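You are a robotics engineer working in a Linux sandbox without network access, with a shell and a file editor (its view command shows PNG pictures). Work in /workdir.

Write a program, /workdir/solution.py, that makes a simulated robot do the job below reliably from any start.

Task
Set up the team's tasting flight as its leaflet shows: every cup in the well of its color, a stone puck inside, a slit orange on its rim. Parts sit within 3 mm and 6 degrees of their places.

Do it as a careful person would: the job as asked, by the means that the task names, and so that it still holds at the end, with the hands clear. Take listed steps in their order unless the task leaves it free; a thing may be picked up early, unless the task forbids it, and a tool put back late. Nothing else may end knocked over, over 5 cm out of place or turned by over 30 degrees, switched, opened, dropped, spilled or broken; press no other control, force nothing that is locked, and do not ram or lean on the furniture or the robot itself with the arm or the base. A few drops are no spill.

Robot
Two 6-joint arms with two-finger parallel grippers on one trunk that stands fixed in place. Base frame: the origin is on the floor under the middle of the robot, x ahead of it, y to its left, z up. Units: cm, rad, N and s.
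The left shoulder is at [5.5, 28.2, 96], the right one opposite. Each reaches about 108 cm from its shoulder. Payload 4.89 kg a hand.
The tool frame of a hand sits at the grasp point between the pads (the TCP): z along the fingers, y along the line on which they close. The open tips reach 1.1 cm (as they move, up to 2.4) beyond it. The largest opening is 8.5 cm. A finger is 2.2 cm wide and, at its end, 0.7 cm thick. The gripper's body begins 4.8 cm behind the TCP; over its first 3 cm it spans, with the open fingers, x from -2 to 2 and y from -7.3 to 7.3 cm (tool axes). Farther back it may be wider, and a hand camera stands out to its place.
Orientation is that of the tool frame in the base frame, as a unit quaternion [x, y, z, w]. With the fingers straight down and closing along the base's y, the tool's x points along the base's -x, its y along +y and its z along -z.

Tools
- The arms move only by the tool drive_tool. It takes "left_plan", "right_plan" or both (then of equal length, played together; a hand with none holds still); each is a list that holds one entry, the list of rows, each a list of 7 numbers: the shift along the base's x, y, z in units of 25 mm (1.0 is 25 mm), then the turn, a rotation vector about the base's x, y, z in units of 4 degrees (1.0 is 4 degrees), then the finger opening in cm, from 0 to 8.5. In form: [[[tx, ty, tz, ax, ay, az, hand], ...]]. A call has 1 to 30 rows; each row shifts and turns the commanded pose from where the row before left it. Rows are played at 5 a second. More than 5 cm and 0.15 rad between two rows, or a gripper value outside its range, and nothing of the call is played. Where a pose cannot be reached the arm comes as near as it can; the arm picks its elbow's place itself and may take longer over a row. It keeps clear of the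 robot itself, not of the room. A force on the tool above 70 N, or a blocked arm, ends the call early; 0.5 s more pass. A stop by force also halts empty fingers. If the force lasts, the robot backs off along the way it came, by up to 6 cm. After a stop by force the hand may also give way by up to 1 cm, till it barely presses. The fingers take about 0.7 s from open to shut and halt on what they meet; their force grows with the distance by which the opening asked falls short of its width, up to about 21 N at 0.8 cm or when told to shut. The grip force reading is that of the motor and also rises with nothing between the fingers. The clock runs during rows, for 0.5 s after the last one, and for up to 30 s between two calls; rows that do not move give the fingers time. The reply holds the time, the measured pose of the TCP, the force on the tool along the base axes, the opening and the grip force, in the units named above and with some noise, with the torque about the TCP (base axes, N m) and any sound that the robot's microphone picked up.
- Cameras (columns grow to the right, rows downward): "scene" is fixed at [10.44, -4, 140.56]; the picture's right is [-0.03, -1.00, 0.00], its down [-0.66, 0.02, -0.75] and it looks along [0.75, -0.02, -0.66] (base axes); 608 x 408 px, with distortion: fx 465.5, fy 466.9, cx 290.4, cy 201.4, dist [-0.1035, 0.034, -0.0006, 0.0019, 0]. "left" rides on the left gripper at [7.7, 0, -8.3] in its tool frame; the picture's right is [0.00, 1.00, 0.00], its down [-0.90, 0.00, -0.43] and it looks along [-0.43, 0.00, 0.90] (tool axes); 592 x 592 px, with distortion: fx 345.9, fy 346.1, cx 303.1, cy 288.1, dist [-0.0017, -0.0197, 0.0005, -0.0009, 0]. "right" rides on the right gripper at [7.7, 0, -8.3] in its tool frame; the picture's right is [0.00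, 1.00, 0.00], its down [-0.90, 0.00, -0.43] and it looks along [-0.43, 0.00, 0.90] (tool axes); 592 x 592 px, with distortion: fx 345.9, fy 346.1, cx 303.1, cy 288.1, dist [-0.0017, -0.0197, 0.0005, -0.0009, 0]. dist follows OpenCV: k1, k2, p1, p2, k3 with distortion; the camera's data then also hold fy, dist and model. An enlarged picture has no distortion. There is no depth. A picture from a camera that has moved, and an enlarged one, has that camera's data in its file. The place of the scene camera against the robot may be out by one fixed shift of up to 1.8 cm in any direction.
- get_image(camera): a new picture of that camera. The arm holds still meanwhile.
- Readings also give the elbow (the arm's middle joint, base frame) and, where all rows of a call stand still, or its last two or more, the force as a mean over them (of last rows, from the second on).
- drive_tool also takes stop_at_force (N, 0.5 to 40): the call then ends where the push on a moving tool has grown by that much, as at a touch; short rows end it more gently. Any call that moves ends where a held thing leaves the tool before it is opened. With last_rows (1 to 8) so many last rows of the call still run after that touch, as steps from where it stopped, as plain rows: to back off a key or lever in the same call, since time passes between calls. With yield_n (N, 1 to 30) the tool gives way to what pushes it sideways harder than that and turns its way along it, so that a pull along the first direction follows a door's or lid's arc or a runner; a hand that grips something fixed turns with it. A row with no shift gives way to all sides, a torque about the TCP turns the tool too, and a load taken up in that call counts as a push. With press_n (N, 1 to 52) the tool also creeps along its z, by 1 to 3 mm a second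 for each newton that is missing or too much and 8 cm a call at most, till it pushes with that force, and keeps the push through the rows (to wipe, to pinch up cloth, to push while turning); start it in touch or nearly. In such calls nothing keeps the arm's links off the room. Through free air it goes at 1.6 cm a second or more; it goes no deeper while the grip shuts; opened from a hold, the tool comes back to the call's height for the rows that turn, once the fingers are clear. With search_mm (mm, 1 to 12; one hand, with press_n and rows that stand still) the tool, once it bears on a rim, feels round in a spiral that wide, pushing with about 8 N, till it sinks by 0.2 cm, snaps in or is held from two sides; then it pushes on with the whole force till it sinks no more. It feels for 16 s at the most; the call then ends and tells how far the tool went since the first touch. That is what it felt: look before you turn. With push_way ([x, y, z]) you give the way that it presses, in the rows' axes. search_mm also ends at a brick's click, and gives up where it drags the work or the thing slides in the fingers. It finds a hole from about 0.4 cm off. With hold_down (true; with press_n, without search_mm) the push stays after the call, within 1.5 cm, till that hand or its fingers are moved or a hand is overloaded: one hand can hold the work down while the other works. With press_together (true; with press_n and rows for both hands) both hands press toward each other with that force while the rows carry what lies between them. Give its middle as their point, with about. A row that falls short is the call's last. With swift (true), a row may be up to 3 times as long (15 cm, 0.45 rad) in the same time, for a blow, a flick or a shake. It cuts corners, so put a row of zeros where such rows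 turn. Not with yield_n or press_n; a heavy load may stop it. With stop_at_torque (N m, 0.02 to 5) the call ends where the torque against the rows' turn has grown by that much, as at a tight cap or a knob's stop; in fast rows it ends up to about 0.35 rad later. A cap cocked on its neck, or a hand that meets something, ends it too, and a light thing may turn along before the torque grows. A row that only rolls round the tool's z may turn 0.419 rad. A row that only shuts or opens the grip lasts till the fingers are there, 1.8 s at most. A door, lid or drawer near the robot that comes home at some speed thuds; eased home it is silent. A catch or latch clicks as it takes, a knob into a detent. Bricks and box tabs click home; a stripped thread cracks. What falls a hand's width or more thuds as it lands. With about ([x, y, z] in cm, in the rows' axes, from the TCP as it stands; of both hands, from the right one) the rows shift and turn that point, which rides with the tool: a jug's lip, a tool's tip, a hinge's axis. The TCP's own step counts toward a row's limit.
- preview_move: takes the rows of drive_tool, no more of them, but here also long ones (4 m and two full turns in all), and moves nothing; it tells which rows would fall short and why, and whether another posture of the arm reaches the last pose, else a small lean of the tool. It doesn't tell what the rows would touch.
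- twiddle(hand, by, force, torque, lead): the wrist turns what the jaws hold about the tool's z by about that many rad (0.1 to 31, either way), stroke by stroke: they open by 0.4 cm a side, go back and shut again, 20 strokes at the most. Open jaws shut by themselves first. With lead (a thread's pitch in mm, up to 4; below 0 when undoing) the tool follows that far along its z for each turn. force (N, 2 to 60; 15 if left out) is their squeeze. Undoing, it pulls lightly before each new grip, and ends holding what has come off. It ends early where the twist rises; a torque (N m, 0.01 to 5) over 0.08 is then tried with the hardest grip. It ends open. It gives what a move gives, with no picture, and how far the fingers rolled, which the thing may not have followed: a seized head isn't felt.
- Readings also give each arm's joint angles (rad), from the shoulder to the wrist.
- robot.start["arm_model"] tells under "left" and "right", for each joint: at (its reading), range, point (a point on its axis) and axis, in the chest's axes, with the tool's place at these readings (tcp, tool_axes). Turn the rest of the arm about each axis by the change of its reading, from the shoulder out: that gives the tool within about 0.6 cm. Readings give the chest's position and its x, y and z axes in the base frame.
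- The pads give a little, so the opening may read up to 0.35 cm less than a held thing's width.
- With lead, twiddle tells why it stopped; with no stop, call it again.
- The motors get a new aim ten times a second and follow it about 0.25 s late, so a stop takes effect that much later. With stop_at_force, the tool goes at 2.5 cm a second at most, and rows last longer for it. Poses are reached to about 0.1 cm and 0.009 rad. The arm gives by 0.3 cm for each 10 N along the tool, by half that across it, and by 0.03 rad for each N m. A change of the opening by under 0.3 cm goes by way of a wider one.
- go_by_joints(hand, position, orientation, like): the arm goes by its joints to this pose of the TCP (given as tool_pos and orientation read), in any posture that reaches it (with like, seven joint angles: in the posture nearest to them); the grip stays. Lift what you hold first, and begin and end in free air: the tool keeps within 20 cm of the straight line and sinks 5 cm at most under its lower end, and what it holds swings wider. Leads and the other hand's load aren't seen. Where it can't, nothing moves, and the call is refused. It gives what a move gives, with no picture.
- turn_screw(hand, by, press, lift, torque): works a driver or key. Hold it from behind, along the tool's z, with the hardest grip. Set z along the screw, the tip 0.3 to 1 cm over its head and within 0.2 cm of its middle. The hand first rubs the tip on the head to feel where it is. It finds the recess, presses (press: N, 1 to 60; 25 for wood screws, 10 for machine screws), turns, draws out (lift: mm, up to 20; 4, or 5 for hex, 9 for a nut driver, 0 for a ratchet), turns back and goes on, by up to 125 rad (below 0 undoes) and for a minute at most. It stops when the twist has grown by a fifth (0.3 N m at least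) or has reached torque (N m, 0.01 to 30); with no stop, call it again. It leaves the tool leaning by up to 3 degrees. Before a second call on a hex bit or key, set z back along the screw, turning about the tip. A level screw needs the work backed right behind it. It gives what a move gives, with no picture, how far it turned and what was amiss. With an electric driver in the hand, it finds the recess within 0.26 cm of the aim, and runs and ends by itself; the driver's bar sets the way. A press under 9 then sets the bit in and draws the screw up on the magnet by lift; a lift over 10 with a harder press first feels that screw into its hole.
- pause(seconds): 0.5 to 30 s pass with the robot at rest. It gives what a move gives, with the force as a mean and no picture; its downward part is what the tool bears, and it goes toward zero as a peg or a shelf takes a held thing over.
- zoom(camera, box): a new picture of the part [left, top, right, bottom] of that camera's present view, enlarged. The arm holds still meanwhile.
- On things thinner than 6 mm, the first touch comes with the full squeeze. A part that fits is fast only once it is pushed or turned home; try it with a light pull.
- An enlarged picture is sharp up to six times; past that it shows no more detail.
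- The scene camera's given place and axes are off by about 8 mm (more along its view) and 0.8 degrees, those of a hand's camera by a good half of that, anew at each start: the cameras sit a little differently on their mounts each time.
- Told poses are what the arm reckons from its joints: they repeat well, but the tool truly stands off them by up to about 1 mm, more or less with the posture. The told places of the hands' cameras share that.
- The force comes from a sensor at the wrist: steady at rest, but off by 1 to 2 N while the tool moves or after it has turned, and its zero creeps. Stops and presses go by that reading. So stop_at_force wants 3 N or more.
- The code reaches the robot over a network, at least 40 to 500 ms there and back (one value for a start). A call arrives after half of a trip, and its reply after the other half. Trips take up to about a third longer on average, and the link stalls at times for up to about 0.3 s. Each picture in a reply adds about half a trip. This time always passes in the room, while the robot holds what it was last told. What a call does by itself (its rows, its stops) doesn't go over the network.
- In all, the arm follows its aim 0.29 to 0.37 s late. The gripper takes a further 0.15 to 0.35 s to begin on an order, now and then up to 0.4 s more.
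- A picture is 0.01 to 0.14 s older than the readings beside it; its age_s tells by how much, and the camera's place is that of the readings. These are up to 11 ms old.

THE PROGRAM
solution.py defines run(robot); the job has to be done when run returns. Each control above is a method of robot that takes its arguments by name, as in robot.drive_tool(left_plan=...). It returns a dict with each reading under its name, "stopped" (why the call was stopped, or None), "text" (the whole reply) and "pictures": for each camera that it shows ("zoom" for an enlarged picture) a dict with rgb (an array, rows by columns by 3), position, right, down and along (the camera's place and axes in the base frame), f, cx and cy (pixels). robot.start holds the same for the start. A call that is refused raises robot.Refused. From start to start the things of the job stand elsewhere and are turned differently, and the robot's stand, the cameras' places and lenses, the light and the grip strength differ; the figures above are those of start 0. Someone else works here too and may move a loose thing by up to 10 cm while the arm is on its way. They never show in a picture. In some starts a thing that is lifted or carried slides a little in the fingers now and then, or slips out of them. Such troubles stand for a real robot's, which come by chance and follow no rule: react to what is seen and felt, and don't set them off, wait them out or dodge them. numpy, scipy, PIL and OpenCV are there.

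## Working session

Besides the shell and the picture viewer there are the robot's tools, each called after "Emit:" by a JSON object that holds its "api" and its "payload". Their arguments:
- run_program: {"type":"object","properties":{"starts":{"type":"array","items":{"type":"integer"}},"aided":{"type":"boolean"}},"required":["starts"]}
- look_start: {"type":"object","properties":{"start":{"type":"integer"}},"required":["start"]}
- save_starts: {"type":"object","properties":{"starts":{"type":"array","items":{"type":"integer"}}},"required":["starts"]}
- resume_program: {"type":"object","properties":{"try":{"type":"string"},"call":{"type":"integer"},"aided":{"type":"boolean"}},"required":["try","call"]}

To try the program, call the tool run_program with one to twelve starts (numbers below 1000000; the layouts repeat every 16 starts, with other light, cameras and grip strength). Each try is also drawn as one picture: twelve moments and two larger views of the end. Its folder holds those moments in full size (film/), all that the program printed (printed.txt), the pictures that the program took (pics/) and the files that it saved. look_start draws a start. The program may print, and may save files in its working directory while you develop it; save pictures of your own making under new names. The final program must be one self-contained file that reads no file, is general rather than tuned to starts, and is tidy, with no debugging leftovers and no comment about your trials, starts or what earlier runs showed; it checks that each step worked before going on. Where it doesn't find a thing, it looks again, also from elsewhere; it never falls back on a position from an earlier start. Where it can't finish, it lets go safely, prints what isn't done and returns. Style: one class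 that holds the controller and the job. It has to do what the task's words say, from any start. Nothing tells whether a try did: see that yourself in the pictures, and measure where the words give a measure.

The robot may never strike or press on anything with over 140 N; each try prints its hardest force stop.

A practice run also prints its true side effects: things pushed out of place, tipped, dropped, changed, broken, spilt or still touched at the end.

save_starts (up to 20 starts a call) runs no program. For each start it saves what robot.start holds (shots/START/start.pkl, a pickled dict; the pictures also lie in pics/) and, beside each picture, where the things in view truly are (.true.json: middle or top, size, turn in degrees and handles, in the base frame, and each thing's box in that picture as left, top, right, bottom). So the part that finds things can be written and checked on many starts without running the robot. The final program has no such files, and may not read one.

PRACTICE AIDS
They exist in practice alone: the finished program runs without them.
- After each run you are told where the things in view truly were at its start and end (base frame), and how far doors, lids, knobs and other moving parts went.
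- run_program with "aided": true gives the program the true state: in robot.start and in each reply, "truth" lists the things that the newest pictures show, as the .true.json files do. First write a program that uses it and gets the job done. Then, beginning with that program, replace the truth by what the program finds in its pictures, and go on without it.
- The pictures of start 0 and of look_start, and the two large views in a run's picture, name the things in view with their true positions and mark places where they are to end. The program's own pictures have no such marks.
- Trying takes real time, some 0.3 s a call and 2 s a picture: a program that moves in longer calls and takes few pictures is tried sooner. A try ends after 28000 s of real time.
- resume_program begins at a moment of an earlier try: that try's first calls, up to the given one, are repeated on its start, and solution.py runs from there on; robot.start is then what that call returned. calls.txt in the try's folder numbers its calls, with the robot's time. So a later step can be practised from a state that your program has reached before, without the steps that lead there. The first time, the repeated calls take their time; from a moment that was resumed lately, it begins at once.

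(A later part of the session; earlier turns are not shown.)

```bash
cd /workdir/dev; cat p1_ctrl.py
```

```text
class TastingFlight:
    """The controller of the two arms and the job."""

    def __init__(self, robot):
        self.robot = robot
        self.state = dict(robot.start)
        self.opening = {hand: OPEN for hand in HANDS}
        self.aim = {hand: self.reading(hand) for hand in HANDS}
        self.mount = {}
        self.table = TABLE
        self.board = self.rack = self.leaflet = None
        self.parts = []
        self.load = {hand: None for hand in HANDS}
        self.misses = dict.fromkeys(STEPS, 0)
        self.links = {}
        for hand in HANDS:
            model = robot.start["arm_model"][hand]
            point, axis = np.array(model["point"]), np.array(model["axis"])
            across, camera = axis[1], robot.start["pictures"][hand]
            lengths = [np.linalg.norm(np.cross(point[k + 1] - point[k], across)) for k in (2, 3)]
            self.links[hand] = SimpleNamespace(
                base=point[0] + robot.start["chest position"], spin=np.sign(axis[0][2]),
                shoulder=(point[1] - point[0]) @ across, offset=(point[5] - point[0]) @ across,
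                upper=lengths[0], fore=lengths[1], wrist=abs((point[6] - point[5]) @ axis[5]),
                tool=abs((model["tcp"] - point[5]) @ axis[6]),
                lever=np.array([camera[key] for key in ("right", "down", "along")])
                @ (camera["position"] - np.array(robot.start[hand + "_tool_pos"])))

    # ------------------------------------------------------------------ arm model

    def pose(self, hand):
        axes = Rotation.from_quat(self.state[hand + "_orientation"]).as_matrix()
        heading = np.degrees(self.state[hand + "_joint angles"][0]) * self.links[hand].spin
        yaw = heading + wrap(bearing(axes[:, 1]) - 90 - heading)
        lean = np.degrees(np.arctan2(axes[:, 2] @ turn(2, yaw)[:, 0], -axes[2, 2]))
        return np.array([*self.state[hand + "_tool_pos"], yaw, lean])

    def posture(self, hand, poses):
        """Heading, elbow bend, wrist roll and a cover of balls for the arm at each pose."""
        link, axes = self.links[hand], tool_axes(poses)
        wrist = poses[:, :3] - link.tool * axes[:, :, 2] - link.base
        radius = np.maximum(np.hypot(wrist[:, 0], wrist[:, 1]), abs(link.offset) + 0.01)
        heading = bearing(wrist) - np.degrees(np.arcsin(link.offset / radius))
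        ahead, across = turn(2, heading)[:, :, 0], turn(2, heading)[:, :, 1]
        forward = np.cross(axes[:, :, 2], across)
        square = np.linalg.norm(forward, axis=1)
        forward /= np.maximum(square, 1e-6)[:, None]
        knuckle = wrist - link.wrist * forward - link.offset * across
        out, span = (knuckle * ahead).sum(1), np.linalg.norm(knuckle, axis=1)
        bend = np.degrees(np.arccos(np.clip(
            (span ** 2 - link.upper ** 2 - link.fore ** 2) / (2 * link.upper * link.fore), -1, 1)))
        rise = np.arctan2(knuckle[:, 2], out) + np.arccos(np.clip(
            (span ** 2 + link.upper ** 2 - link.fore ** 2) / (2 * link.upper * span), -1, 1))
        elbow = link.upper * (np.cos(rise)[:, None] * ahead + np.sin(rise)[:, None] * [0, 0, 1])
        roll = np.degrees(np.arctan2((np.cross(forward, axes[:, :, 0]) * axes[:, :, 2]).sum(1),
                                     -(forward * axes[:, :, 0]).sum(1)))
        balls = [(elbow * t + link.shoulder * across, 6.5) for t in np.linspace(0, 1, 5)]
        balls += [(elbow + (knuckle - elbow) * t, 5.2) for t in np.linspace(0, 1, 7)]
        balls += [(knuckle + link.offset * across * t, 5.2) for t in (-0.2, 0.5, 1.0)]
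        balls += [(wrist - link.wrist * forward * t, 4.8) for t in (0.5, 1.3)]
        return SimpleNamespace(
            heading=heading, bend=bend, roll=roll, ahead=ahead, span=span,
            reached=(bend > 7) & (bend < 155) & (np.abs(roll) < 168) & (out > 8) & (square > 0.45),
            centres=np.stack([centre for centre, _ in balls], 1) + link.base,
            radii=np.array([size for _, size in balls]))

    def unwound(self, hand, poses):
        """The same poses, with the yaw that the wrist can take without passing its stop."""
        poses = np.array(poses, float, ndmin=2)
        heading = self.posture(hand, poses).heading
        poses[:, 3] = heading + wrap(poses[:, 3] - heading)
        return poses

    def within_reach(self, hand, poses):
        """The same poses, drawn toward the arm's base where the elbow would be stretched."""
        link, flat = self.links[hand], np.array(poses, float, ndmin=2)
        arm = self.posture(hand, flat)
        flat[:, :3] -= arm.ahead * np.clip(arm.span - (link.upper + link.fore) * np.cos(np.radians(8)), 0, 4)[:, None]
        return flat.reshape(np.shape(poses))

    def cover(self, hand, poses, tool_balls):
        arm = self.posture(hand, poses)
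        centres = poses[:, None, :3] + tool_balls[:, :3] @ tool_axes(poses).transpose(0, 2, 1)
        return arm, np.concatenate([centres, arm.centres], 1), np.concatenate([tool_balls[:, 3], arm.radii])

    def clearance(self, hand, poses, tool_balls, obstacles, with_other=True):
        """The least room at each pose; -inf where the arm does not reach it."""
        arm, centres, radii = self.cover(hand, poses, tool_balls)
        room = np.full(len(poses), -np.inf)
        centres = centres[arm.reached]
        margin = radii + np.where(radii > 2, 0.8, 0)
        least = np.full(len(centres), np.inf)
        for shape in obstacles:
            least = np.minimum(least, (prism_distance(shape, centres) - margin).min(1, initial=np.inf))
        other = self.other(hand)
        _, others, sizes = self.cover(other, self.pose(other)[None], hand_balls(OPEN))
        large = radii > 1
        for centre, size in zip(others[0][sizes > 1], sizes[sizes > 1]) if with_other else ():
            gap = np.linalg.norm(centres[:, large] - centre, axis=2) - radii[large] - size - 3
            least = np.minimum(least, gap.min(1, initial=np.inf))
        room[arm.reached] = least
        return room

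    @staticmethod
    def other(hand):
        return HANDS[1 - HANDS.index(hand)]

    # ------------------------------------------------------------------ controller

    def call(self, control, **arguments):
        reply = getattr(self.robot, control)(**arguments)
        self.state.update(reply)
        return reply

    def reading(self, hand):
        return np.array(self.state[hand + "_tool_pos"]), Rotation.from_quat(self.state[hand + "_orientation"])

    def play(self, hand, poses, rest=0, **options):
        """Drive through the poses, one row each. Returns why it stopped early, or None.

        Rows count from the commanded pose, which the arm meets only to within a millimeter, so that pose is tracked.
        """
        poses = np.vstack([poses, np.tile(poses[-1], (rest, 1))])
        for first in range(0, len(poses), 30):
            place, axes = self.aim[hand]
            places = np.vstack([place, poses[first:first + 30, :3]])
            axes = Rotation.concatenate([axes, Rotation.from_matrix(tool_axes(poses[first:first + 30]))])
            turns = (axes[1:] * axes[:-1].inv()).as_rotvec(degrees=True)
            rows = np.column_stack([np.diff(places, axis=0) / 2.5, turns / 4, np.full(len(turns), self.opening[hand])])
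            stopped = self.call("drive_tool", **{hand + "_plan": [rows.round(6).tolist()]}, **options)["stopped"]
            place, measured = self.reading(hand)
            last, end = len(rows), places[-1]
            if stopped:
                last = 1 + np.linalg.norm(places[1:] + places[:-1] - 2 * place, axis=1).argmin()
                way = places[last] - places[last - 1]
                end = places[last] + way * (way @ (place - places[last])) / max(way @ way, 1e-6)
            off, askew = place - end, (measured * axes[last].inv()).as_rotvec(degrees=True)
            trust = 0.0 if options else 0.2
            self.aim[hand] = (end + off * np.where(np.abs(off) > 0.18, 1, trust), Rotation.from_rotvec(
                askew * np.where(np.abs(askew) > 0.7, 1, trust), degrees=True) * axes[last])
            if stopped:
                return stopped
        return None

    def stand(self, hand, rows, **options):
        return self.call("drive_tool", **{hand + "_plan": [[[0.0] * 6 + [float(self.opening[hand])]] * rows]}, **options)

    def set_fingers(self, hand, opening):
        self.opening[hand] = opening
        self.stand(hand, 3)

    def leg(self, hand, start, goal, step, swing=False):
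        """Poses from start to goal: on a straight line, or in a swing about the arm's base."""
        count = int(np.ceil(max(np.linalg.norm(goal[:3] - start[:3]) * (1.3 if swing else 1) / step,
                                np.linalg.norm(goal[3:] - start[3:]) / min(7.5, 2.4 * step), 1)))
        share = np.linspace(0, 1, count + 1)[1:, None]
        poses = start + share * (goal - start)
        if swing:
            base = self.links[hand].base[:2]
            ends = [complex(*(pose[:2] - base)) for pose in (start, goal)]
            flat = (abs(ends[0]) + share * (abs(ends[1]) - abs(ends[0]))) * np.exp(
                1j * (np.angle(ends[0]) + share * np.angle(ends[1] / ends[0])))
            poses[:, :2] = base + np.hstack([flat.real, flat.imag])
        return poses

    def route(self, hand, goal, tool_balls, obstacles, step):
        """The lowest clear way to the goal, or None."""
        start, goal = self.pose(hand), self.unwound(hand, goal)[0]
        wanted = min(1.2, self.clearance(hand, np.array([start, goal]), tool_balls, obstacles).min() - 0.1)
        base = self.links[hand].base
        lowest = min(start[2], goal[2])
        for height, inward, swing in itertools.chain(
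                itertools.product(lowest + np.array([0, 2, 4, 6, 9, 13, 18]), [0], (False, True)),
                itertools.product(lowest + np.array([4, 9, 18, 28]), (6, 15, 30), (False, True))):
            corners = [start]
            for end in (start, goal):
                corner = end.copy()
                corner[2] = max(end[2], height)
                out = end[:2] - base[:2]
                corner[:2] -= out / np.linalg.norm(out) * np.clip(np.linalg.norm(out) - 55, 0, inward)
                corners.append(corner)
            corners.append(goal)
            legs = [(a, b, swing and k == 1) for k, (a, b) in enumerate(zip(corners, corners[1:]))
                    if k == 1 or np.abs(a - b).max() > 0.01]
            probes = np.vstack([self.leg(hand, a, b, 1.2, curved) for a, b, curved in legs])
            room = self.clearance(hand, probes, tool_balls, obstacles).min()
            if np.isfinite(room) and room >= wanted:
                return np.vstack([self.leg(hand, a, b, step, curved) for a, b, curved in legs])
        return None

    def travel(self, hand, goal):
        load = self.load[hand]
        balls = hand_balls(width_of(load.part.kind) if load else self.opening[hand])
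        if load:
            balls = np.vstack([balls, held_balls(load.part.kind, load.grip)])
        poses = self.route(hand, goal, balls, self.obstacles(), 3.5 if load else 4.5)
        if poses is None:
            raise Trouble(f"no clear way for the {hand} hand")
        stopped = self.play(hand, poses, rest=1)
        if stopped or np.linalg.norm(self.pose(hand)[:3] - poses[-1, :3]) > 1:
            raise Trouble(f"the {hand} hand did not arrive ({stopped})")

    def glide(self, hand, corners, **options):
        """Go on straight lines through corners (pose, step per row). Returns why it stopped early, or None."""
        start, legs = self.pose(hand), []
        for pose, step in corners:
            pose = self.unwound(hand, pose)[0]
            legs.append(self.leg(hand, start, pose, step))
            start = pose
        return self.play(hand, np.vstack(legs), rest=1, **options)

    def lower(self, hand, goal, slow=0.0, beyond=0.0, force=4.0):
        """Come down on the goal and up to `beyond` past it till a touch, gently from `slow` cm above it.

        Returns how far above the goal the hand ended.
        """
        for _ in range(2):
            height = self.pose(hand)[2] - goal[2]
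            stages = [(STRAIGHT, 0.5), (slow, 0.5), (-beyond, 0.1)]
            corners = [(goal + UP * height, 0.1)] * bool(height <= STRAIGHT)
            corners += [(goal + UP * level, step) for level, step in stages if level < height]
            if not self.glide(hand, corners, stop_at_force=force) or self.pose(hand)[2] - goal[2] < STRAIGHT:
                break
        return self.pose(hand)[2] - goal[2]

    def lift(self, hand, goal):
        """Go straight up, and then on to the goal."""
        start = self.pose(hand)
        corner = start + UP * np.clip(goal[2] - start[2], 0, STRAIGHT)
        return self.glide(hand, [(corner, 0.8), (goal, 1.8)])

    def park(self, hand):
        base = self.links[hand].base
        side = np.sign(base[1])
        goal = np.array([base[0] + 40, base[1] + 6 * side, self.table + 38, 25 * side, 0])
        if np.linalg.norm(self.pose(hand)[:3] - goal[:3]) > 2:
            self.travel(hand, goal)

    # ------------------------------------------------------------------ the room

    def on_board(self, x, y=0.0, z=0.0):
        """Base-frame points from coordinates in the board's frame, z above the table."""
        local = np.stack(np.broadcast_arrays(x, y, z), -1)
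        return local @ turn(2, self.board[2]).T + [self.board[0], self.board[1], self.table]

    def fixtures(self):
        """The obstacles that are no work: table, robot's stand and leaflet."""
        shapes = [prism([0, 0, self.table - 50], [500, 500, 50]), prism([6, 0, 75], [14, 60, 5]),
                  prism([0, 0, 110], [0, 0, 50], rounding=5)]
        if self.board is None:
            return shapes + [prism([100, 0, self.table], [80, 200, 22])]
        x, y, skew, half = (0, 19, 0, 32) if self.leaflet is None else (*self.leaflet, 21.5)
        axes = turn(2, self.board[2] + skew) @ turn(0, -LEAFLET_LEAN)
        return shapes + [prism(self.on_board(x, y) + axes @ [0, 5, 14.5], [half, 5, 15], axes=axes)]

    def ceiling(self):
        """The height over which nothing of the kit stands, wherever it is."""
        tops = [part.pose[2] + KINDS[part.kind].shape[3] for part in self.parts]
        return max([self.table + WELL_FLOOR + CUP_HEIGHT] + tops)

    def obstacles(self):
        """What a traveling hand keeps clear of."""
        return self.fixtures() + [prism([100, 0, self.ceiling() - 50], [80, 200, 50])]

    # ------------------------------------------------------------------ seeing

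    def view(self, camera, picture):
        axes = np.column_stack([picture["right"], picture["down"], picture["along"]])
        view = SimpleNamespace(
            camera=camera, rgb=np.ascontiguousarray(picture["rgb"]), fields={},
            told_position=np.array(picture["position"]), told_axes=axes,
            focal=np.array([picture["f"], picture.get("fy", picture["f"])]),
            centre=np.array([picture["cx"], picture["cy"]]), dist=picture.get("dist", np.zeros(5)),
            clear=np.ones(picture["rgb"].shape[:2], np.float32))
        if camera in HANDS:
            view.told_position = self.state[camera + "_tool_pos"] + axes @ self.links[camera].lever
        self.remount(view, self.mount.get(camera, np.zeros(6)))
        if camera in HANDS:
            self.hide_hand(view)
        return view

    def hide_hand(self, view):
        """Mark the pixels that the hand's own fingers and body cover."""
        pose, opening = self.pose(view.camera), self.state[view.camera + "_finger_gap"]
        tip, half = tip_reach(opening), opening / 2
        margin = 0.1 if view.camera in self.mount else 0.6
        parts = [((-1.1, 1.1), (half, half + 0.8), (tip - 3.8, tip)),
                 ((-0.8, 0.8), (half + 0.5, half + 1.5), (tip - 5, tip - 1.5)),
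                 ((-1.6, 1.6), (half + 0.4, half + 3.2), (-7, tip - 3.6)),
                 ((-2, 2), (0, 7.3), (-7.5, -4.8)), ((-3.2, 3.2), (0, 2.2), (-7.5, -5.4))]
        for part, side in itertools.product(parts, (-1, 1)):
            corners = np.array(list(itertools.product(*[(low - margin, high + margin) for low, high in part])))
            hide(view, pose[:3] + corners * [1, side, 1] @ tool_axes(pose).T)

    @staticmethod
    def remount(view, error):
        """Correct the view's place and axes by the camera's mounting error (shift, turn)."""
        view.position = view.told_position + view.told_axes @ error[:3]
        view.axes = view.told_axes @ Rotation.from_rotvec(error[3:], degrees=True).as_matrix()
        return view

    def look(self, camera):
        return self.view(camera, self.call("get_image", camera=camera)["pictures"][camera])

    def viewpoint(self, hand, target, distance, yaw, lean):
        """A clear pose near the one asked from which the hand's camera sees the target."""
        options = np.array(list(itertools.product(
            (0, -20, 20, -40, 40, -70, 70), (0, 10, -10, 20, 30, 45), (0, 6, 12, 20))), float)
        poses = np.zeros((len(options), 5))
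        poses[:, 3:] = options[:, :2] + [yaw, lean]
        sight = turn(1, 7.0) @ CAMERA_AXIS
        offsets = CAMERA + (distance + options[:, 2:]) * sight
        poses[:, :3] = target - np.einsum("nij,nj->ni", tool_axes(poses), offsets)
        usable = self.clearance(hand, poses, hand_balls(OPEN), self.obstacles()) > 2
        usable &= self.posture(hand, poses).bend > 18
        if not usable.any():
            return None
        return poses[np.argmin(np.where(usable, np.abs(options) @ [0.4, 1, 1.5], np.inf))]

    def spot_board(self, view):
        """Find the row of five colored wells anywhere in the view: (score, [x, y, yaw])."""
        cell = 0.5
        xs, ys = np.arange(15, 125, cell), np.arange(-100, 100, cell)
        pixels = project(view, np.stack(np.broadcast_arrays(xs, ys[:, None], self.table + 1.2), -1))
        spots = []
        for tint in tints(view):
            flat = sample(tint, pixels)
            spots.append(np.sqrt(np.clip(ring_mean(flat, 0, 1.8, cell) - ring_mean(flat, 3.2, 4, cell), 0, 1)))
        best = (0.0, None)
        for yaw in np.arange(-180, 180, 2.0):
            step = turn(2, yaw)[:2, 0] * WELL_PITCH / cell
            total = sum(cv2.warpAffine(spot, np.column_stack([np.eye(2), (2 - k) * step]), spot.shape[::-1])
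                        for k, spot in enumerate(spots))
            row, column = np.unravel_index(total.argmax(), total.shape)
            if total[row, column] > best[0]:
                best = (total[row, column], np.array([xs[column], ys[row], yaw]))
        return best
```

```bash
cd /workdir/dev; cat p2_see.py
```

```text
    def calibrate(self, views):
        """Fit the mounting error of one camera, and the board's pose, to the wells in its views."""
        camera = views[0].camera
        steps = (np.arange(5) - 2) * WELL_PITCH
        by_hand = camera in HANDS
        score, board = max((self.spot_board(view) for view in views[:2]), key=lambda found: found[0])
        if score < 2.7:
            raise Trouble(f"the {camera} camera does not see the board")
        doubt = [0.6] * 6 + [99] * 3 if by_hand else [1.5] * 6 + [0.01] * 3
        guess = np.concatenate([np.zeros(6), board if by_hand else self.board])

        def wells(pose, z):
            return np.array([*pose[:2], self.table + z]) + steps[:, None] * turn(2, pose[2])[:, 0]

        def misfit(x):
            places = wells(x[6:], 1.2)
            errors = [(project(self.remount(view, x[:6]), places[k]) - pixel) / view.focal[0]
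                      * np.linalg.norm(view.position - places[k]) / 0.05 for view, k, pixel in sightings]
            return np.concatenate(errors + [(x - guess) / doubt])

        solution = np.concatenate([np.zeros(6), board])
        for span in (1.6, 0.4):
            sightings = []
            for view, (k, well) in itertools.product(views, enumerate(wells(solution[6:], 0))):
                pose, share, seen = fit_outline([self.remount(view, solution[:6])], well_outline,
                                                [*well, 0, 0], [span, span, 0, 0, 0])
                if seen > 0.85 and share > 0.6:
                    sightings.append((view, k, project(view, pose[:3] + [0, 0, 1.2])))
            if len(sightings) < 2 * len(views):
                raise Trouble(f"the {camera} camera sees too few wells")
            solution = least_squares(misfit, solution, loss="soft_l1", f_scale=1.5).x
        self.mount[camera], self.board = solution[:6], solution[6:]
        for view in views:
            self.remount(view, solution[:6])

    def from_above(self, views, pictures, z):
        """The mean of one picture per view on the map of the table, and where any view saw the map."""
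        points = self.on_board(MAP_X, MAP_Y[:, None], z)
        total = weight = 0
        for view, picture in zip(views, pictures):
            pixels = project(view, points)
            seen = (sample(view.clear, pixels) > 0.99) * np.float32(1 if view.camera in HANDS else 0.3)
            total, weight = total + seen * sample(picture, pixels), weight + seen
        return total / np.maximum(weight, 1e-6), weight > 0

    def map_point(self, row, column):
        return self.on_board(MAP_X[column], MAP_Y[row])

    def confirm(self, views, outline, pose, spans):
        """Fit the outline in those views that show most of it: (pose, share of it on edges)."""
        pose = np.array(pose, float)
        showing = [view for view in views if edge_response(
            view, outline((view.position - pose[:3]) @ upright(pose)), pose[None], 1.0)[2].mean() > 0.6]
        showing.sort(key=lambda view: np.linalg.norm(view.position - pose[:3]))
        showing = [view for view in showing if view.camera in HANDS][:3] or showing[:1]
        if not showing:
            return pose, 0.0
        return fit_outline(showing, outline, pose, spans)[:2]

    def find_board(self, views):
        """Refine the board's pose on its wells and on the cups in them. Returns the wells that are not plainly empty."""
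        places, filled, spans = {}, [], [1.6, 1.6, 0, 0, 0]
        for well in range(5):
            seat = self.place_of("cup", well)
            empty = self.confirm(views, well_outline, seat - UP * WELL_FLOOR, spans)
            cup = self.confirm(views, cup_outline, seat, spans)
            pose, share = max(empty, cup, key=lambda found: found[1])
            self.log("well", well, float(empty[1]), float(cup[1]))
            if share > 0.6:
                places[(well - 2) * WELL_PITCH] = pose[:2]
            filled += [well] * bool(empty[1] < max(cup[1] + 0.2, 0.6))
        if len(places) < 3:
            raise Trouble("too few wells are seen")

        def misfit(board):
            return np.concatenate([board[:2] + x * turn(2, board[2])[:2, 0] - place for x, place in places.items()])

        self.board = least_squares(misfit, self.board, loss="soft_l1", f_scale=0.05).x
        return filled

    @staticmethod
    def find_puck_in(view, cup):
        """How a puck is in the cup ("flat", "edgewise", "askew" or None), and its pose."""
        middle = cup.pose + UP * CUP_FLOOR
        inside = np.vstack([circle(0.45 * k, 1.0, 8 * k) for k in range(1, 5)])[:, :3]
        if sample(stoniness(view), project(view, middle[:3] + inside)[None]).mean() < 0.18:
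            return None, middle
        flat, flat_share, _ = fit_outline([view], puck_outline, middle, [0.95, 0.95, 0, 0, 0])
        if flat_share > 0.75:
            return "flat", flat
        pose, share, _ = max((fit_outline([view], edgewise_outline, [*middle[:3], yaw, 0], [1, 1, 0, 12, 0])
                              for yaw in range(0, 180, 20)), key=lambda found: found[1])
        if flat_share > max(share - 0.08, 0.6):
            return "flat", flat
        return ("edgewise", pose) if share > 0.65 else ("askew", middle)

    @staticmethod
    def color_votes(views, pose):
        """How strongly the views show each color on the foot of a cup with this pose; one for the strongest."""
        rings = np.vstack([circle(1.0, CUP_FLOOR), circle(2.0, CUP_FLOOR), circle(2.0, 0.7)])[:, :3]
        votes = np.full(len(HUES), 1e-3)
        for view in views:
            pixels = project(view, pose[:3] + rings @ upright(pose).T)[None]
            weights = sample(view.clear, pixels) * (1 - sample(stoniness(view), pixels))
            votes += [(sample(tint, pixels) * weights).mean() for tint in tints(view)]
        return votes / votes.max()

    def find_cups(self, views, colors):
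        """The cups of these colors that stand on the table.

        Light shifts all hues alike, so the colors are shared out among the cups and not read one by one.
        """
        answer = np.zeros(ON_BOARD.shape)
        for color in colors:
            flat, _ = self.from_above(views, [tints(view)[color] for view in views], CUP_FLOOR)
            answer = np.maximum(answer, ring_mean(flat, 0, 2.4, MAP_CELL) - 0.5 * ring_mean(flat, 3.4, 4.4, MAP_CELL))
        poses, scores = [], np.zeros((0, len(colors)))
        for row, column, value in peaks(answer * ~ON_BOARD, len(colors) + 7, 4 / MAP_CELL):
            if value < 0.08:
                break
            pose, share = self.confirm(views, cup_outline, [*self.map_point(row, column), 0, 0], [2, 2, 0, 0, 0])
            self.log('cup', round(float(value), 2), round(float(share), 2))
            if share > 0.6 and all(np.linalg.norm(pose - other) > 4 for other in poses):
                poses, scores = poses + [pose], np.vstack([scores, share * self.color_votes(views, pose)[colors]])
        self.log('colors', scores.round(2).tolist())
        return [new_part("cup", poses[i], color=colors[j])
                for i, j in zip(*linear_sum_assignment(-scores)) if scores[i, j] > 0.25]

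    def find_pucks(self, views):
        """The poses of the pucks that lie on the table."""
        flat, seen = self.from_above(views, [warmth(view) for view in views], PUCK_HEIGHT)
        wood = np.median(flat[seen & ~ON_BOARD & (np.abs(MAP_Y) < 15)[:, None]])
        grey = np.clip((wood - flat) / 0.25, 0, 1) * seen
        answer = ring_mean(grey, 0, 1.3, MAP_CELL) - ring_mean(grey, 2.2, 3.0, MAP_CELL)
        answer[ON_BOARD] = 0
        found = [(*self.confirm(views, puck_outline, [*self.map_point(row, column), 0, 0], [1, 1, 0, 0, 0]), value)
                 for row, column, value in peaks(answer, 10, 2.5 / MAP_CELL) if value > 0.3]
        found = [one for one in found if not any(
            part.kind == "cup" and np.linalg.norm(part.pose[:2] - one[0][:2]) < 3.5 for part in self.parts)]
        self.log('pucks', [(round(float(x[1]), 2), round(float(x[2]), 2)) for x in found])
        found.sort(key=lambda one: -one[1] - one[2])
        return [pose for pose, share, _ in found if share > 0.7]

    def find_rack(self, views):
        """The pose of the rack, by the oranges that stand out on its pale top, or None."""
        flat, seen = self.from_above(views, [warmth(view) for view in views], RACK_TOP + 0.5)
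        free = seen & ~ON_BOARD
        contrast = np.clip(flat - np.median(flat[free & (np.abs(MAP_Y) < 15)[:, None]]), -0.2, 0.2) * free

        def stamp(x, y):
            beyond = np.maximum(np.abs(x) - 3.5, np.abs(y) - 11.5)
            from_slot = np.abs(wrap(y, RACK_PITCH))
            slots = (from_slot < 0.7) & (np.abs(x) < 2.4) & (np.abs(y) < 10)
            return 2.5 * slots - (beyond < 0) * (from_slot > 1.3) + 0.35 * (beyond > 0.4) * (beyond < 2)

        guesses = [[*self.map_point(row, column), self.board[2] + angle, 0]
                   for _, row, column, angle in best_stamps(contrast, stamp, 15, MAP_CELL, range(0, 180, 3), 4)]
        guesses += [] if self.rack is None else [self.rack]
        pose, share = max((self.confirm(views, rack_outline, guess, [1.5, 1.5, 0, 6, 0]) for guess in guesses),
                          key=lambda found: found[1])
        self.log('rack', float(share))
        return pose if share > 0.75 else None

    def find_racked(self, views):
        """The poses of the oranges that stand in the rack, the most certain first.

        From straight above an empty slot looks like an orange, so each is judged in a view from its side.
        """
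        def unfitness(view):
            eye = (view.position - pose[:3]) @ upright(pose)
            hidden = edge_response(view, racked_outline(eye), pose[None], 1.0)[2].mean() < 0.9
            return np.linalg.norm(eye) + 2 * max(abs(abs(bearing(eye[[2, 1]])) - 33) - 8, 0) + 999 * hidden

        found = []
        for y in (np.arange(5) - 2) * RACK_PITCH:
            pose = carried(self.rack, np.array([0, y, RACK_FLOOR, 0, 0]))
            found.append((fit_outline([min(views, key=unfitness)], racked_outline, pose, [0.4, 0.25, 0, 0, 0])[1], pose))
        self.log('slots', *[float(share) for share, _ in found])
        return [pose for share, pose in sorted(found, key=lambda one: -one[0]) if share > 0.48]

    def find_leaflet(self, views):
        """The leaflet's lower edge in the board's frame as (x, y, skew), or None."""
        flat, seen = self.from_above(views, [warmth(view) for view in views], 0)
        wood = np.median(flat[seen & ~ON_BOARD & (np.abs(MAP_Y) < 15)[:, None]])
        paper = (np.clip((wood - flat) / 0.15, 0, 1) - 0.5) * seen * (MAP_Y > 8)[:, None]

        def stamp(x, y):
            return (np.abs(y) < 2) * np.where(np.abs(x) < 21, np.sign(y), -0.5 * (np.abs(x) < 25))

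        value, row, column, angle = best_stamps(paper, stamp, 26, MAP_CELL, range(-30, 31, 2), 1)[0]
        self.log('leaflet', value)
        return (MAP_X[column], MAP_Y[row], angle) if value > 0.3 else None

    def log(self, *a):
        pass
```

```bash
cd /workdir/dev; sed -n 1,260p p3_job.py
```

```text
    # ------------------------------------------------------------------ surveying

    def tour(self, hand, stations):
        """The views of one hand's camera from stations (target, distance, yaw, lean)."""
        self.park(self.other(hand))
        self.opening[hand] = OPEN
        views = []
        for station in stations:
            pose = self.viewpoint(hand, *station)
            if pose is not None:
                self.travel(hand, pose)
                views.append(self.look(hand))
        return views

    def heading(self, hand, point):
        return bearing(point - self.links[hand].base)

    def nearer_hand(self, point):
        return min(HANDS, key=lambda hand: np.linalg.norm(point[:2] - self.links[hand].base[:2]))

    def survey(self):
        """Look the whole work place over, calibrate the cameras, and list all parts."""
        for hand in HANDS:
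            self.park(hand)
        views = [self.look("scene")]
        score, board = self.spot_board(views[0])
        self.log("spot", float(score))
        if score < 2.7:
            score, board = max((self.spot_board(self.look(hand)) for hand in HANDS), key=lambda found: found[0])
        if score > 2.7 or self.board is None:
            self.board = board
        for hand in HANDS:
            stations = [(self.on_board(x, 4), 42, self.board[2] + 90, -10) for x in (-15, 15)]
            if hand not in self.mount:
                heading = self.heading(hand, self.on_board(0))
                stations += [(self.on_board(0), 26, heading + roll, lean) for roll, lean in ((80, 0), (0, 15), (-80, 0))]
            found = self.tour(hand, stations)
            if hand not in self.mount:
                self.calibrate(found)
            views += found
        if "scene" not in self.mount:
            self.calibrate(views[:1])
        settled = [part for well in self.find_board(views) for part in self.inspect(well)]
        self.take_stock(views, settled)
        if any(sum(part.kind == kind for part in self.parts) < 5 for kind in STEPS):
            for hand, side in zip(HANDS, (-1, 1)):
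                spots = [self.on_board(side * x, y) for x, y in ((0, -8), (28, -8), (28, 16), (0, 16))]
                views += self.tour(hand, [(spot, 36, self.heading(hand, spot), -15) for spot in spots])
            self.take_stock(views, settled)

    def close_up(self, well):
        """A view straight down into a well."""
        seat = self.place_of("cup", well)
        hand = self.nearer_hand(seat)
        views = self.tour(hand, [(seat[:3], 21, self.heading(hand, seat[:3]), -18)])
        if not views:
            raise Trouble("a cup cannot be looked into")
        return views[0]

    def inspect(self, well):
        """Look into this well. Returns the parts there."""
        seat, view = self.place_of("cup", well), self.close_up(well)
        pose, share, _ = fit_outline([view], rim_outline, seat, [1, 1, 0, 0, 0])
        if share < 0.55:
            return []
        votes = self.color_votes([view], pose)
        if votes[well] < 0.35:
            return [new_part("cup", pose, color=int(votes.argmax()))]
        cup = new_part("cup", pose, well if np.linalg.norm(pose - seat) < 0.42 else None, well)
        parts, place = [cup], self.place_on(cup, "orange")
        pose, share, _ = fit_outline([view], orange_outline, place, [0.6, 0.6, 0, 14, 0])
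        self.log("inspect", well, cup.pose - seat, pose - place, float(share))
        if share > 0.7:
            right = np.linalg.norm(pose[:2] - place[:2]) < 0.22 and abs(pose[3] - place[3]) < 4.5
            parts.append(new_part("orange", pose, well if right else None))
            hide(view, hull("orange", pose, 0.12))
        lies, pose = self.find_puck_in(view, cup)
        self.log("puck lies", lies, pose - cup.pose)
        if lies:
            parts.append(new_part("puck", pose, well))
            parts[-1].centred = lies == "flat" and np.linalg.norm(pose[:2] - cup.pose[:2]) < 0.2
        return parts

    def take_stock(self, views, settled):
        """List the parts that the views show beside those in the wells."""
        self.parts = list(settled)
        self.leaflet = self.find_leaflet(views) or self.leaflet
        self.rack = self.find_rack(views)
        self.parts += self.find_cups(views, [color for color in range(5) if all(one.color != color for one in settled)])
        self.parts += [new_part("puck", pose) for pose in self.find_pucks(views)]
        lacking = 5 - sum(part.kind == "orange" for part in self.parts)
        if self.rack is not None and lacking:
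            self.parts += [new_part("orange", pose) for pose in self.find_racked(views + self.rack_views())[:lacking]]

    def rack_views(self):
        """Close views along the rack, from the side of the arm that is nearest to it."""
        hand, along = self.nearer_hand(self.rack), upright(self.rack)[:, 1]
        along = along * np.sign(along @ (self.rack[:3] - self.links[hand].base))
        return self.tour(hand, [(self.rack[:3] + shift * along, 24, bearing(along), 14) for shift in (-5, 5)])

    # ------------------------------------------------------------------ planning

    def placed(self, kind, well):
        return next((part for part in self.parts if part.kind == kind and part.well == well), None)

    def place_on(self, cup, kind):
        """The pose in which a puck or an orange is let go over this cup."""
        rim = cup.pose[:3] + [0, 0, CUP_HEIGHT]
        if kind == "puck":
            return np.array([*rim[:2], rim[2] + 0.2 - TIP_HEIGHT, 0, 0])
        yaw = self.board[2] + ORANGE_BEARING
        return np.array([*(rim + turn(2, yaw) @ [RIM_MIDDLE, 0, -SLIT_DEPTH]), yaw, 0])

    def place_of(self, kind, well):
        if kind == "cup":
            return np.array([*self.on_board((well - 2) * WELL_PITCH, 0, WELL_FLOOR), 0, 0])
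        return self.place_on(self.placed("cup", well), kind)

    def hover(self, hand, kind, poses, grip):
        """The poses of the hand that would hold the part at carrying height over these poses."""
        poses = np.array(poses, float)
        poses[..., 2] = self.ceiling() + KINDS[kind].slide
        return self.within_reach(hand, holding(poses, grip))

    def lookout(self, hand, kind, poses, grip):
        """The poses of the hand at carrying height from which its camera sees these poses past a held part."""
        hands = self.hover(hand, kind, poses, grip)
        axes, angle = tool_axes(hands), KINDS[kind].sight + 0.2 * max(grip[4], 0)
        eye, ray = hands[..., :3] + axes @ CAMERA, axes @ turn(1, -angle)[:, 2]
        target = poses[..., :3] + [0, 0, 1]
        hands[..., :3] += target - eye - ray * (target - eye)[..., 2:] / ray[..., 2:]
        return self.within_reach(hand, hands)

    def rack_shapes(self):
        return [] if self.rack is None else [prism(self.rack[:3], [3.5, 11.5, RACK_TOP], self.rack[3])]

    def effort(self, hand, part, poses, grip, opening):
        """How awkward it is for the hand to have the part at each of these poses (inf where it cannot be done),
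        and the roll of its wrist there."""
        low, high = holding(poses, grip), self.hover(hand, part.kind, poses, grip)
        corner = low + UP * np.minimum(high[:, 2:3] - low[:, 2:3], STRAIGHT)
        way = np.vstack([low, (low + corner) / 2, corner, (corner + high) / 2, high,
                         self.lookout(hand, part.kind, poses, grip)])
        apart = [(np.linalg.norm(one.pose[:2] - poses[0, :2]), shape_of(one)) for one in self.parts if one is not part]
        supports = self.fixtures()[:1] + [shape for distance, shape in apart if distance < 2.7]
        others = self.fixtures()[1:] + [shape for distance, shape in apart if 2.7 <= distance < 25]
        others += board_shapes(self.on_board, self.board[2])
        (supports if part.kind == "orange" else others).extend(self.rack_shapes())
        room = self.clearance(hand, way, hand_balls(opening), others, False).reshape(6, -1).min(0)
        rests = self.clearance(hand, low, hand_balls(width_of(part.kind)), supports, False) < 0 if opening else False
        arm = self.posture(hand, way)
        bend = arm.bend.reshape(6, -1).min(0)
        cost = 3 * np.clip(1.6 - room, 0, 2) ** 2 + 0.05 * np.maximum(32 - bend, 0) + 0.02 * abs(grip[4])
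        return np.where((room < 0.25) | rests, np.inf, cost), arm.roll[:len(poses)]

    def plan(self, part, goal):
        """The least awkward way to take the part and to put it at the goal, or None."""
        kind, plans = KINDS[part.kind], []
        turns = np.outer(np.arange(0, 360, 180 if part.kind == "orange" else 10), [0, 0, 0, 1, 0])
        for lean, hand in itertools.product(kind.leans, HANDS):
            if plans and min(plan.cost for plan in plans) < 0.04 * abs(lean):
                break
            grip = planned_grip(part.kind, lean)
            taking, roll = self.effort(hand, part, part.pose + turns, grip, kind.wide)
            if not np.isfinite(taking).any():
                continue
            putting, end_roll = self.effort(hand, part, goal + turns, grip, kind.loose)
            costs = (taking[:, None] + putting + 0.002 * np.abs(roll[:, None] - end_roll)
                     + 0.001 * (np.abs(roll[:, None]) + np.abs(end_roll)))
            first, last = np.unravel_index(costs.argmin(), costs.shape)
            if np.isfinite(costs[first, last]):
                plans.append(SimpleNamespace(part=part, hand=hand, grip=grip, cost=costs[first, last], well=None,
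                                             start=part.pose + turns[first], goal=goal + turns[last]))
        return min(plans, key=lambda plan: plan.cost, default=None)

    def free_spots(self, part):
        """Poses on the table beside the board where the part would stand free."""
        shapes = [shape_of(one) for one in self.parts if one is not part] + self.fixtures()[1:]
        shapes += board_shapes(self.on_board, self.board[2]) + self.rack_shapes()
        points = [self.on_board(x, y) for x, y in itertools.product(range(-24, 25, 6), (-10, 10, 14))]
        return [np.array([*point, self.board[2] + ORANGE_BEARING, 0]) for point in points
                if min(prism_distance(shape, point + [0, 0, 0.5]) for shape in shapes) > 5]

    def relay(self, part, goal):
        """A plan that brings the part to a spot from which it can be put at the goal, or None."""
        plans = []
        for spot in self.free_spots(part):
            first, stands = self.plan(part, spot), part.pose
            part.pose = spot
            second = first and self.plan(part, goal)
            part.pose = stands
            if second:
                first.cost += second.cost
                plans.append(first)
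        return min(plans, key=lambda plan: plan.cost, default=None)

    def choose(self, kind, wells):
        """Share the loose parts out among the wells. Returns the plan to begin with, or None.

        Easy parts go first, but a cup that needs a leaning hand goes before the board fills up.
        """
        parts = [part for part in self.parts if part.kind == kind and part.well is None]
        plans, costs = {}, np.full((len(parts), len(wells)), 1000.0)
        for (i, part), (j, well) in itertools.product(enumerate(parts), enumerate(wells)):
            if kind != "cup" or part.color == well:
                plans[i, j] = self.plan(part, self.place_of(kind, well))
                costs[i, j] = plans[i, j].cost if plans[i, j] else 100
        urgency = {pair: 0.12 * abs(plan.grip[4]) for pair, plan in plans.items() if plan and kind == "cup"}
        for i, j in sorted(zip(*linear_sum_assignment(costs)), key=lambda pair: costs[pair] - urgency.get(pair, 0)):
            if 6 < costs[i, j] < 1000:
                relay = self.relay(parts[i], self.place_of(kind, wells[j]))
                if relay and relay.cost + 2 < costs[i, j]:
                    return relay
            if plans.get((i, j)):
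                plans[i, j].well = wells[j]
                return plans[i, j]
        return None

    # ------------------------------------------------------------------ handling

    @staticmethod
    def sight(view, outline, pose, spans, what):
        """The pose of a thing that should be within the spans of this one."""
        found, share, seen = fit_outline([view], outline, pose, spans)
        if share < 0.6 or seen < 0.25 or np.linalg.norm(found[:2] - pose[:2]) > 1.4 * max(spans[:2]):
            raise Trouble(f"the {what} is not where it should be")
        return found

    def holds(self, plan):
        return -0.45 < self.state[plan.hand + "_finger_gap"] - width_of(plan.part.kind) < 0.3

    def check_hold(self, plan):
        if not self.holds(plan):
            raise Trouble(f"the {plan.part.kind} is not between the fingers")

    def take(self, plan):
        hand, part, kind = plan.hand, plan.part, KINDS[plan.part.kind]
        racked = part.kind == "orange" and abs(plan.start[2] - self.table - RACK_FLOOR) < 0.1
        outline = racked_outline if racked else kind.outline
        self.park(self.other(hand))
        self.opening[hand] = kind.wide
        self.travel(hand, self.lookout(hand, part.kind, plan.start, plan.grip))
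        part.pose = self.sight(self.look(hand), outline, plan.start, [1, 1, 0, 8 * (part.kind == "orange"), 0], part.kind)
        above = self.hover(hand, part.kind, part.pose, plan.grip)
        self.glide(hand, [(above, 2.5)])
        if self.lower(hand, holding(part.pose, plan.grip)) > 0.25:
            raise Trouble(f"the hand met something over the {part.kind}")
        self.sight(self.look(hand), outline, part.pose, [0.3, 0.3, 0, 0, 0], part.kind)
        self.load[hand] = plan
        self.set_fingers(hand, max(width_of(part.kind) - 1.2, 0))
        self.check_hold(plan)
        plan.grip = grip_of(self.pose(hand), part.pose) * [1, 0, 1, 0, 1]
        if self.lift(hand, above):
            raise Trouble(f"the {part.kind} did not come up")

    def follow_slide(self, plan, view):
        """Measure how far a held cup has slid in the fingers."""
        pose = self.pose(plan.hand)
        expected = carried(pose, plan.grip)
```

```bash
cd /workdir/dev; sed -n 261,520p p3_job.py
```

```text
        slide = self.sight(view, cup_outline, expected - UP, [0.5, 0, 1.3, 0, 6], "held cup") - expected
        slide *= [np.hypot(*slide[:2]) > 0.22] * 2 + [slide[2] < -0.2, False, abs(slide[4]) > 3]
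        self.log("SLIDE", slide) if slide.any() else None
        plan.grip = grip_of(pose, expected + slide) * [1, 0, 1, 0, 1]

    def hide_load(self, plan, view):
        hide(view, hull(plan.part.kind, carried(self.pose(plan.hand), plan.grip), 0.2))
        return view

    def approach(self, plan):
        """Carry the load over its place and look at both. Returns the pose that it is to get."""
        hand, kind, goal = plan.hand, plan.part.kind, plan.goal.copy()
        self.travel(hand, self.lookout(hand, kind, goal, plan.grip))
        self.check_hold(plan)
        view = self.look(hand)
        if kind == "cup":
            self.follow_slide(plan, view)
        self.hide_load(plan, view)
        if plan.well is not None and kind == "cup":
            goal[:2] = self.sight(view, well_outline, [*goal[:2], self.table, 0, 0], [1, 1, 0, 0, 0], "well")[:2]
        elif plan.well is not None:
            cup = self.placed("cup", plan.well)
            cup.pose = self.sight(view, rim_outline, cup.pose, [0.5, 0.5, 0, 0, 0], "cup")
            goal[:3] = self.place_on(cup, kind)[:3]
        if self.glide(hand, [(self.hover(hand, kind, goal, plan.grip), 2.0)]):
            raise Trouble(f"the {kind} did not arrive")
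        return goal

    def release(self, plan, goal):
        """Let the load go, and look at it from above."""
        hand, part = plan.hand, plan.part
        self.check_hold(plan)
        self.set_fingers(hand, KINDS[part.kind].loose)
        self.load[hand], part.pose, part.well = None, goal, plan.well
        self.lift(hand, self.hover(hand, part.kind, goal, plan.grip) + UP * 0.5)
        return self.look(hand)

    def set_down(self, plan):
        part, kind = plan.part, KINDS[plan.part.kind]
        goal = self.approach(plan)
        if not -0.35 < self.lower(plan.hand, holding(goal, plan.grip), 0.8, 0.4) < 1.0:
            raise Trouble(f"the {part.kind} did not come down on the table")
        part.pose = self.sight(self.release(plan, goal), kind.outline, goal, [0.6, 0.6, 0, 0, 0], part.kind)

    def put_cup(self, plan):
        """Lower the cup into its well; where it meets the well's edge, go the way that the edge pushes it."""
        hand, goal = plan.hand, self.approach(plan)
        free, aim = np.array(self.stand(hand, 2)[hand + "_force"]), goal.copy()
        for _ in range(6):
            seated = self.unwound(hand, holding(aim, plan.grip))[0]
            left = self.lower(hand, seated, 1.3, 0.8, force=5.0)
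            self.check_hold(plan)
            self.log("left", left)
            if left < 0.3:
                break
            self.play(hand, [seated + UP * (left - 0.25)], rest=2)
            push = self.state[hand + "_force"] - free
            self.play(hand, [seated + UP * (left + 0.4)], rest=1)
            self.log("push", push)
            if np.hypot(*push[:2]) > 1.5:
                aim[:2] += 0.1 * push[:2] / np.hypot(*push[:2])
            self.follow_slide(plan, self.look(hand))
        else:
            raise Trouble("the cup did not go into its well")
        plan.part.pose = self.sight(self.release(plan, goal), cup_outline, goal, [0.25, 0.25, 0, 0, 0], "placed cup")

    def put_puck(self, plan):
        """The fingers do not fit into the cup beside a puck: they let it go at the rim."""
        hand, cup, goal = plan.hand, self.placed("cup", plan.well), self.approach(plan)
        if self.lower(hand, holding(goal, plan.grip), 0.4) > 0.4:
            raise Trouble("the puck met something over the cup")
        self.sight(self.hide_load(plan, self.look(hand)), rim_outline, cup.pose, [0.3, 0.3, 0, 0, 0], "cup")
        self.centre_puck(plan.part, self.release(plan, goal))

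    def centre_puck(self, puck, view):
        """Bring a puck flat into the middle of its cup."""
        cup = self.placed("cup", puck.well)
        for strokes in range(8):
            cup.pose = self.sight(view, rim_outline, cup.pose, [0.3, 0.3, 0, 0, 0], "cup")
            lies, puck.pose = self.find_puck_in(view, cup)
            middle = cup.pose[:3] + [0, 0, CUP_FLOOR]
            way = middle - puck.pose[:3]
            self.log("puck lies", lies, way)
            puck.centred = lies == "flat" and np.linalg.norm(way) < min(0.11 + 0.02 * strokes, 0.17)
            if puck.centred:
                return
            if lies is None:
                raise Trouble("the puck is not in its cup")
            if lies == "edgewise":
                axis = turn(2, puck.pose[3])[:, 1]
                axis *= np.sign(axis @ way) or 1
                view = self.stroke(puck, middle - 0.95 * axis + [0, 0, 2 * PUCK_RADIUS], 2.05 * axis,
                                   puck.pose[3] + np.array([0, 180]))
            else:
                view = self.stroke(puck, middle - way / 2 + [0, 0, PUCK_HEIGHT], 1.1 * way, np.arange(0, 360, 10))
        raise Trouble("the puck does not come to the middle of its cup")

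    def stroke(self, puck, spot, way, yaws):
        """Press the shut fingers on a spot of the puck, draw them along the way, and look at the outcome."""
        poses, options = np.array([[*spot, yaw, 0] for yaw in yaws], float), []
        for lean, hand in itertools.product(KINDS["puck"].leans, HANDS):
            costs, roll = self.effort(hand, puck, poses, touch_grip(lean), 0.0)
            here = self.pose(hand)
            costs += 0.01 * np.linalg.norm(here[:3] - spot) + 0.002 * np.abs(roll - self.posture(hand, here[None]).roll)
            options.append((costs.min(), hand, lean, poses[costs.argmin()]))
        cost, hand, lean, pose = min(options, key=lambda option: option[0])
        if not np.isfinite(cost):
            raise Trouble("the fingers cannot get at a puck")
        grip = touch_grip(lean)
        touch = holding(pose, grip)
        self.park(self.other(hand))
        self.opening[hand] = 0.0
        self.travel(hand, self.hover(hand, "puck", pose, grip))
        self.stand(hand, 3)
        self.glide(hand, [(touch + UP * 3.6, 1.5)])
        left = self.lower(hand, touch, 0.6, 0.3)
        self.log("touch", left)
        if abs(left) < 1.8:
            self.glide(hand, [(touch + UP * left + [*way, 0, 0], 0.08)], press_n=3.0)
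        self.glide(hand, [(self.pose(hand) + UP * 3.6, 0.8), (self.hover(hand, "puck", pose, grip), 1.5),
                          (self.lookout(hand, "puck", pose, grip), 2.5)])
        return self.look(hand)

    def put_orange(self, plan):
        """Feel along the orange for the spot where its slit takes the rim."""
        hand, orange, goal = plan.hand, plan.part, self.approach(plan)
        along = np.array([*turn(2, goal[3])[:, 0], 0, 0])
        for offset in (0, -0.1, 0.1, -0.2, 0.2, -0.3, 0.3, -0.42, 0.42):
            seated = holding(goal + offset * along, plan.grip)
            if offset:
                self.glide(hand, [(self.pose(hand) + UP * 0.5, 0.5), (seated + UP * (left + 0.5), 0.5)])
            left = self.lower(hand, seated, SLIT_DEPTH + 0.4, 0.5)
            if 0.25 < left < 1.15:
                left = self.lower(hand, seated, left, 0.3, force=8.0)
            self.check_hold(plan)
            self.log("left", offset, left)
            if left < 1.15:
                break
        else:
            raise Trouble("the orange did not go onto the rim")
        orange.pose = self.sight(self.release(plan, goal), orange_outline, goal, [0.3, 0.3, 0, 6, 0], "placed orange")

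    def fetch(self, plan):
        self.take(plan)
        if plan.well is None:
            self.set_down(plan)
        else:
            {"cup": self.put_cup, "puck": self.put_puck, "orange": self.put_orange}[plan.part.kind](plan)

    def rise(self, hand, height):
        pose = self.pose(hand)
        if pose[2] < height:
            self.glide(hand, [(pose + UP * min(3.6, height - pose[2]), 0.8),
                              (self.within_reach(hand, pose + UP * (height - pose[2])), 1.8)])

    def put_back(self, plan):
        """Stand the load on the table, at the least awkward spot that takes it."""
        hand, part = plan.hand, plan.part
        spots = self.free_spots(part) + [part.pose] * bool(abs(part.pose[2] - self.table) < 0.1)
        poses = np.array([[*spot[:3], yaw, 0] for spot in spots for yaw in part.pose[3] + np.arange(0, 360, 30)])
        costs = np.concatenate([self.effort(hand, part, some, plan.grip, KINDS[part.kind].loose)[0]
                                for some in poses.reshape(len(spots), -1, 5)])
        costs += 0.02 * np.linalg.norm(poses[:, :2] - self.pose(hand)[:2], axis=1)
        for _ in range(4):
            plan.goal, plan.well = poses[costs.argmin()], None
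            costs[np.linalg.norm(poses[:, :2] - plan.goal[:2], axis=1) < 5] = np.inf
            try:
                self.rise(hand, self.hover(hand, part.kind, plan.goal, plan.grip)[2])
                self.set_down(plan)
            except Trouble as trouble:
                print(trouble)
            if not self.load[hand] or not self.holds(plan):
                return
        self.lower(hand, self.pose(hand) - UP * 15)

    def let_go(self):
        """Get both hands empty and clear of the work."""
        for hand in HANDS:
            if self.load[hand] and self.holds(self.load[hand]):
                self.put_back(self.load[hand])
            if self.load[hand]:
                gap = self.stand(hand, 2)[hand + "_finger_gap"]
                self.set_fingers(hand, min(max(gap, width_of(self.load[hand].part.kind)) + 1.2, OPEN))
            self.load[hand] = None
            self.rise(hand, self.ceiling() + 4.5)

    # ------------------------------------------------------------------ the job

    def wanting(self, kind):
        """The wells that lack a part of this kind and are ready for it."""
        return [well for well in range(5) if not self.placed(kind, well)
                and all(self.placed(earlier, well) for earlier in STEPS[:STEPS.index(kind)])]

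    def undone(self):
        """What the flight still lacks, in words."""
        lacks = [f"the {kind} of the {color} well is not in its place"
                 for kind in STEPS for well, color in enumerate(HUES) if not self.placed(kind, well)]
        return lacks + [f"the puck of the {list(HUES)[puck.well]} well is not flat in the middle of its cup"
                        for puck in self.stray_pucks()]

    def stray_pucks(self):
        return [part for part in self.parts if part.kind == "puck" and part.well is not None and not part.centred]

    def build(self):
        """Take the leaflet's steps in their order. Returns whether anything was done."""
        busy = False
        for kind in STEPS:
            while self.wanting(kind):
                plan = self.choose(kind, self.wanting(kind))
                if plan is None:
                    self.misses[kind] += 1
                    if self.misses[kind] > 2:
                        break
                    raise Trouble(f"no {kind} is found within reach")
                self.fetch(plan)
                busy = True
            for puck in self.stray_pucks() if kind == "puck" else ():
                cup, orange = self.placed("cup", puck.well), self.placed("orange", puck.well)
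                plan = orange and self.relay(orange, orange.pose)
                if plan:
                    self.fetch(plan)
                if cup and (plan or not orange):
                    self.centre_puck(puck, self.close_up(cup.well))
                    busy = True
        return busy

    def work(self):
        """Survey and build in turns, till a survey finds nothing more to do."""
        checked = False
        for _ in range(ROUNDS):
            try:
                self.let_go()
                self.survey()
                checked = not self.build()
            except (Trouble, self.robot.Refused) as trouble:
                print(f"{trouble}; looking again")
                self.log("TROUBLE", trouble)
            if checked:
                break
        lacks = self.undone() + ["the finished flight was not checked"] * (not checked)
        try:
            self.let_go()
            for hand in HANDS:
                self.park(hand)
        except (Trouble, self.robot.Refused) as trouble:
            lacks.append(f"the hands are not parked ({trouble})")
        print("Not done: " + "; ".join(lacks) if lacks else "The tasting flight is set up.")
```

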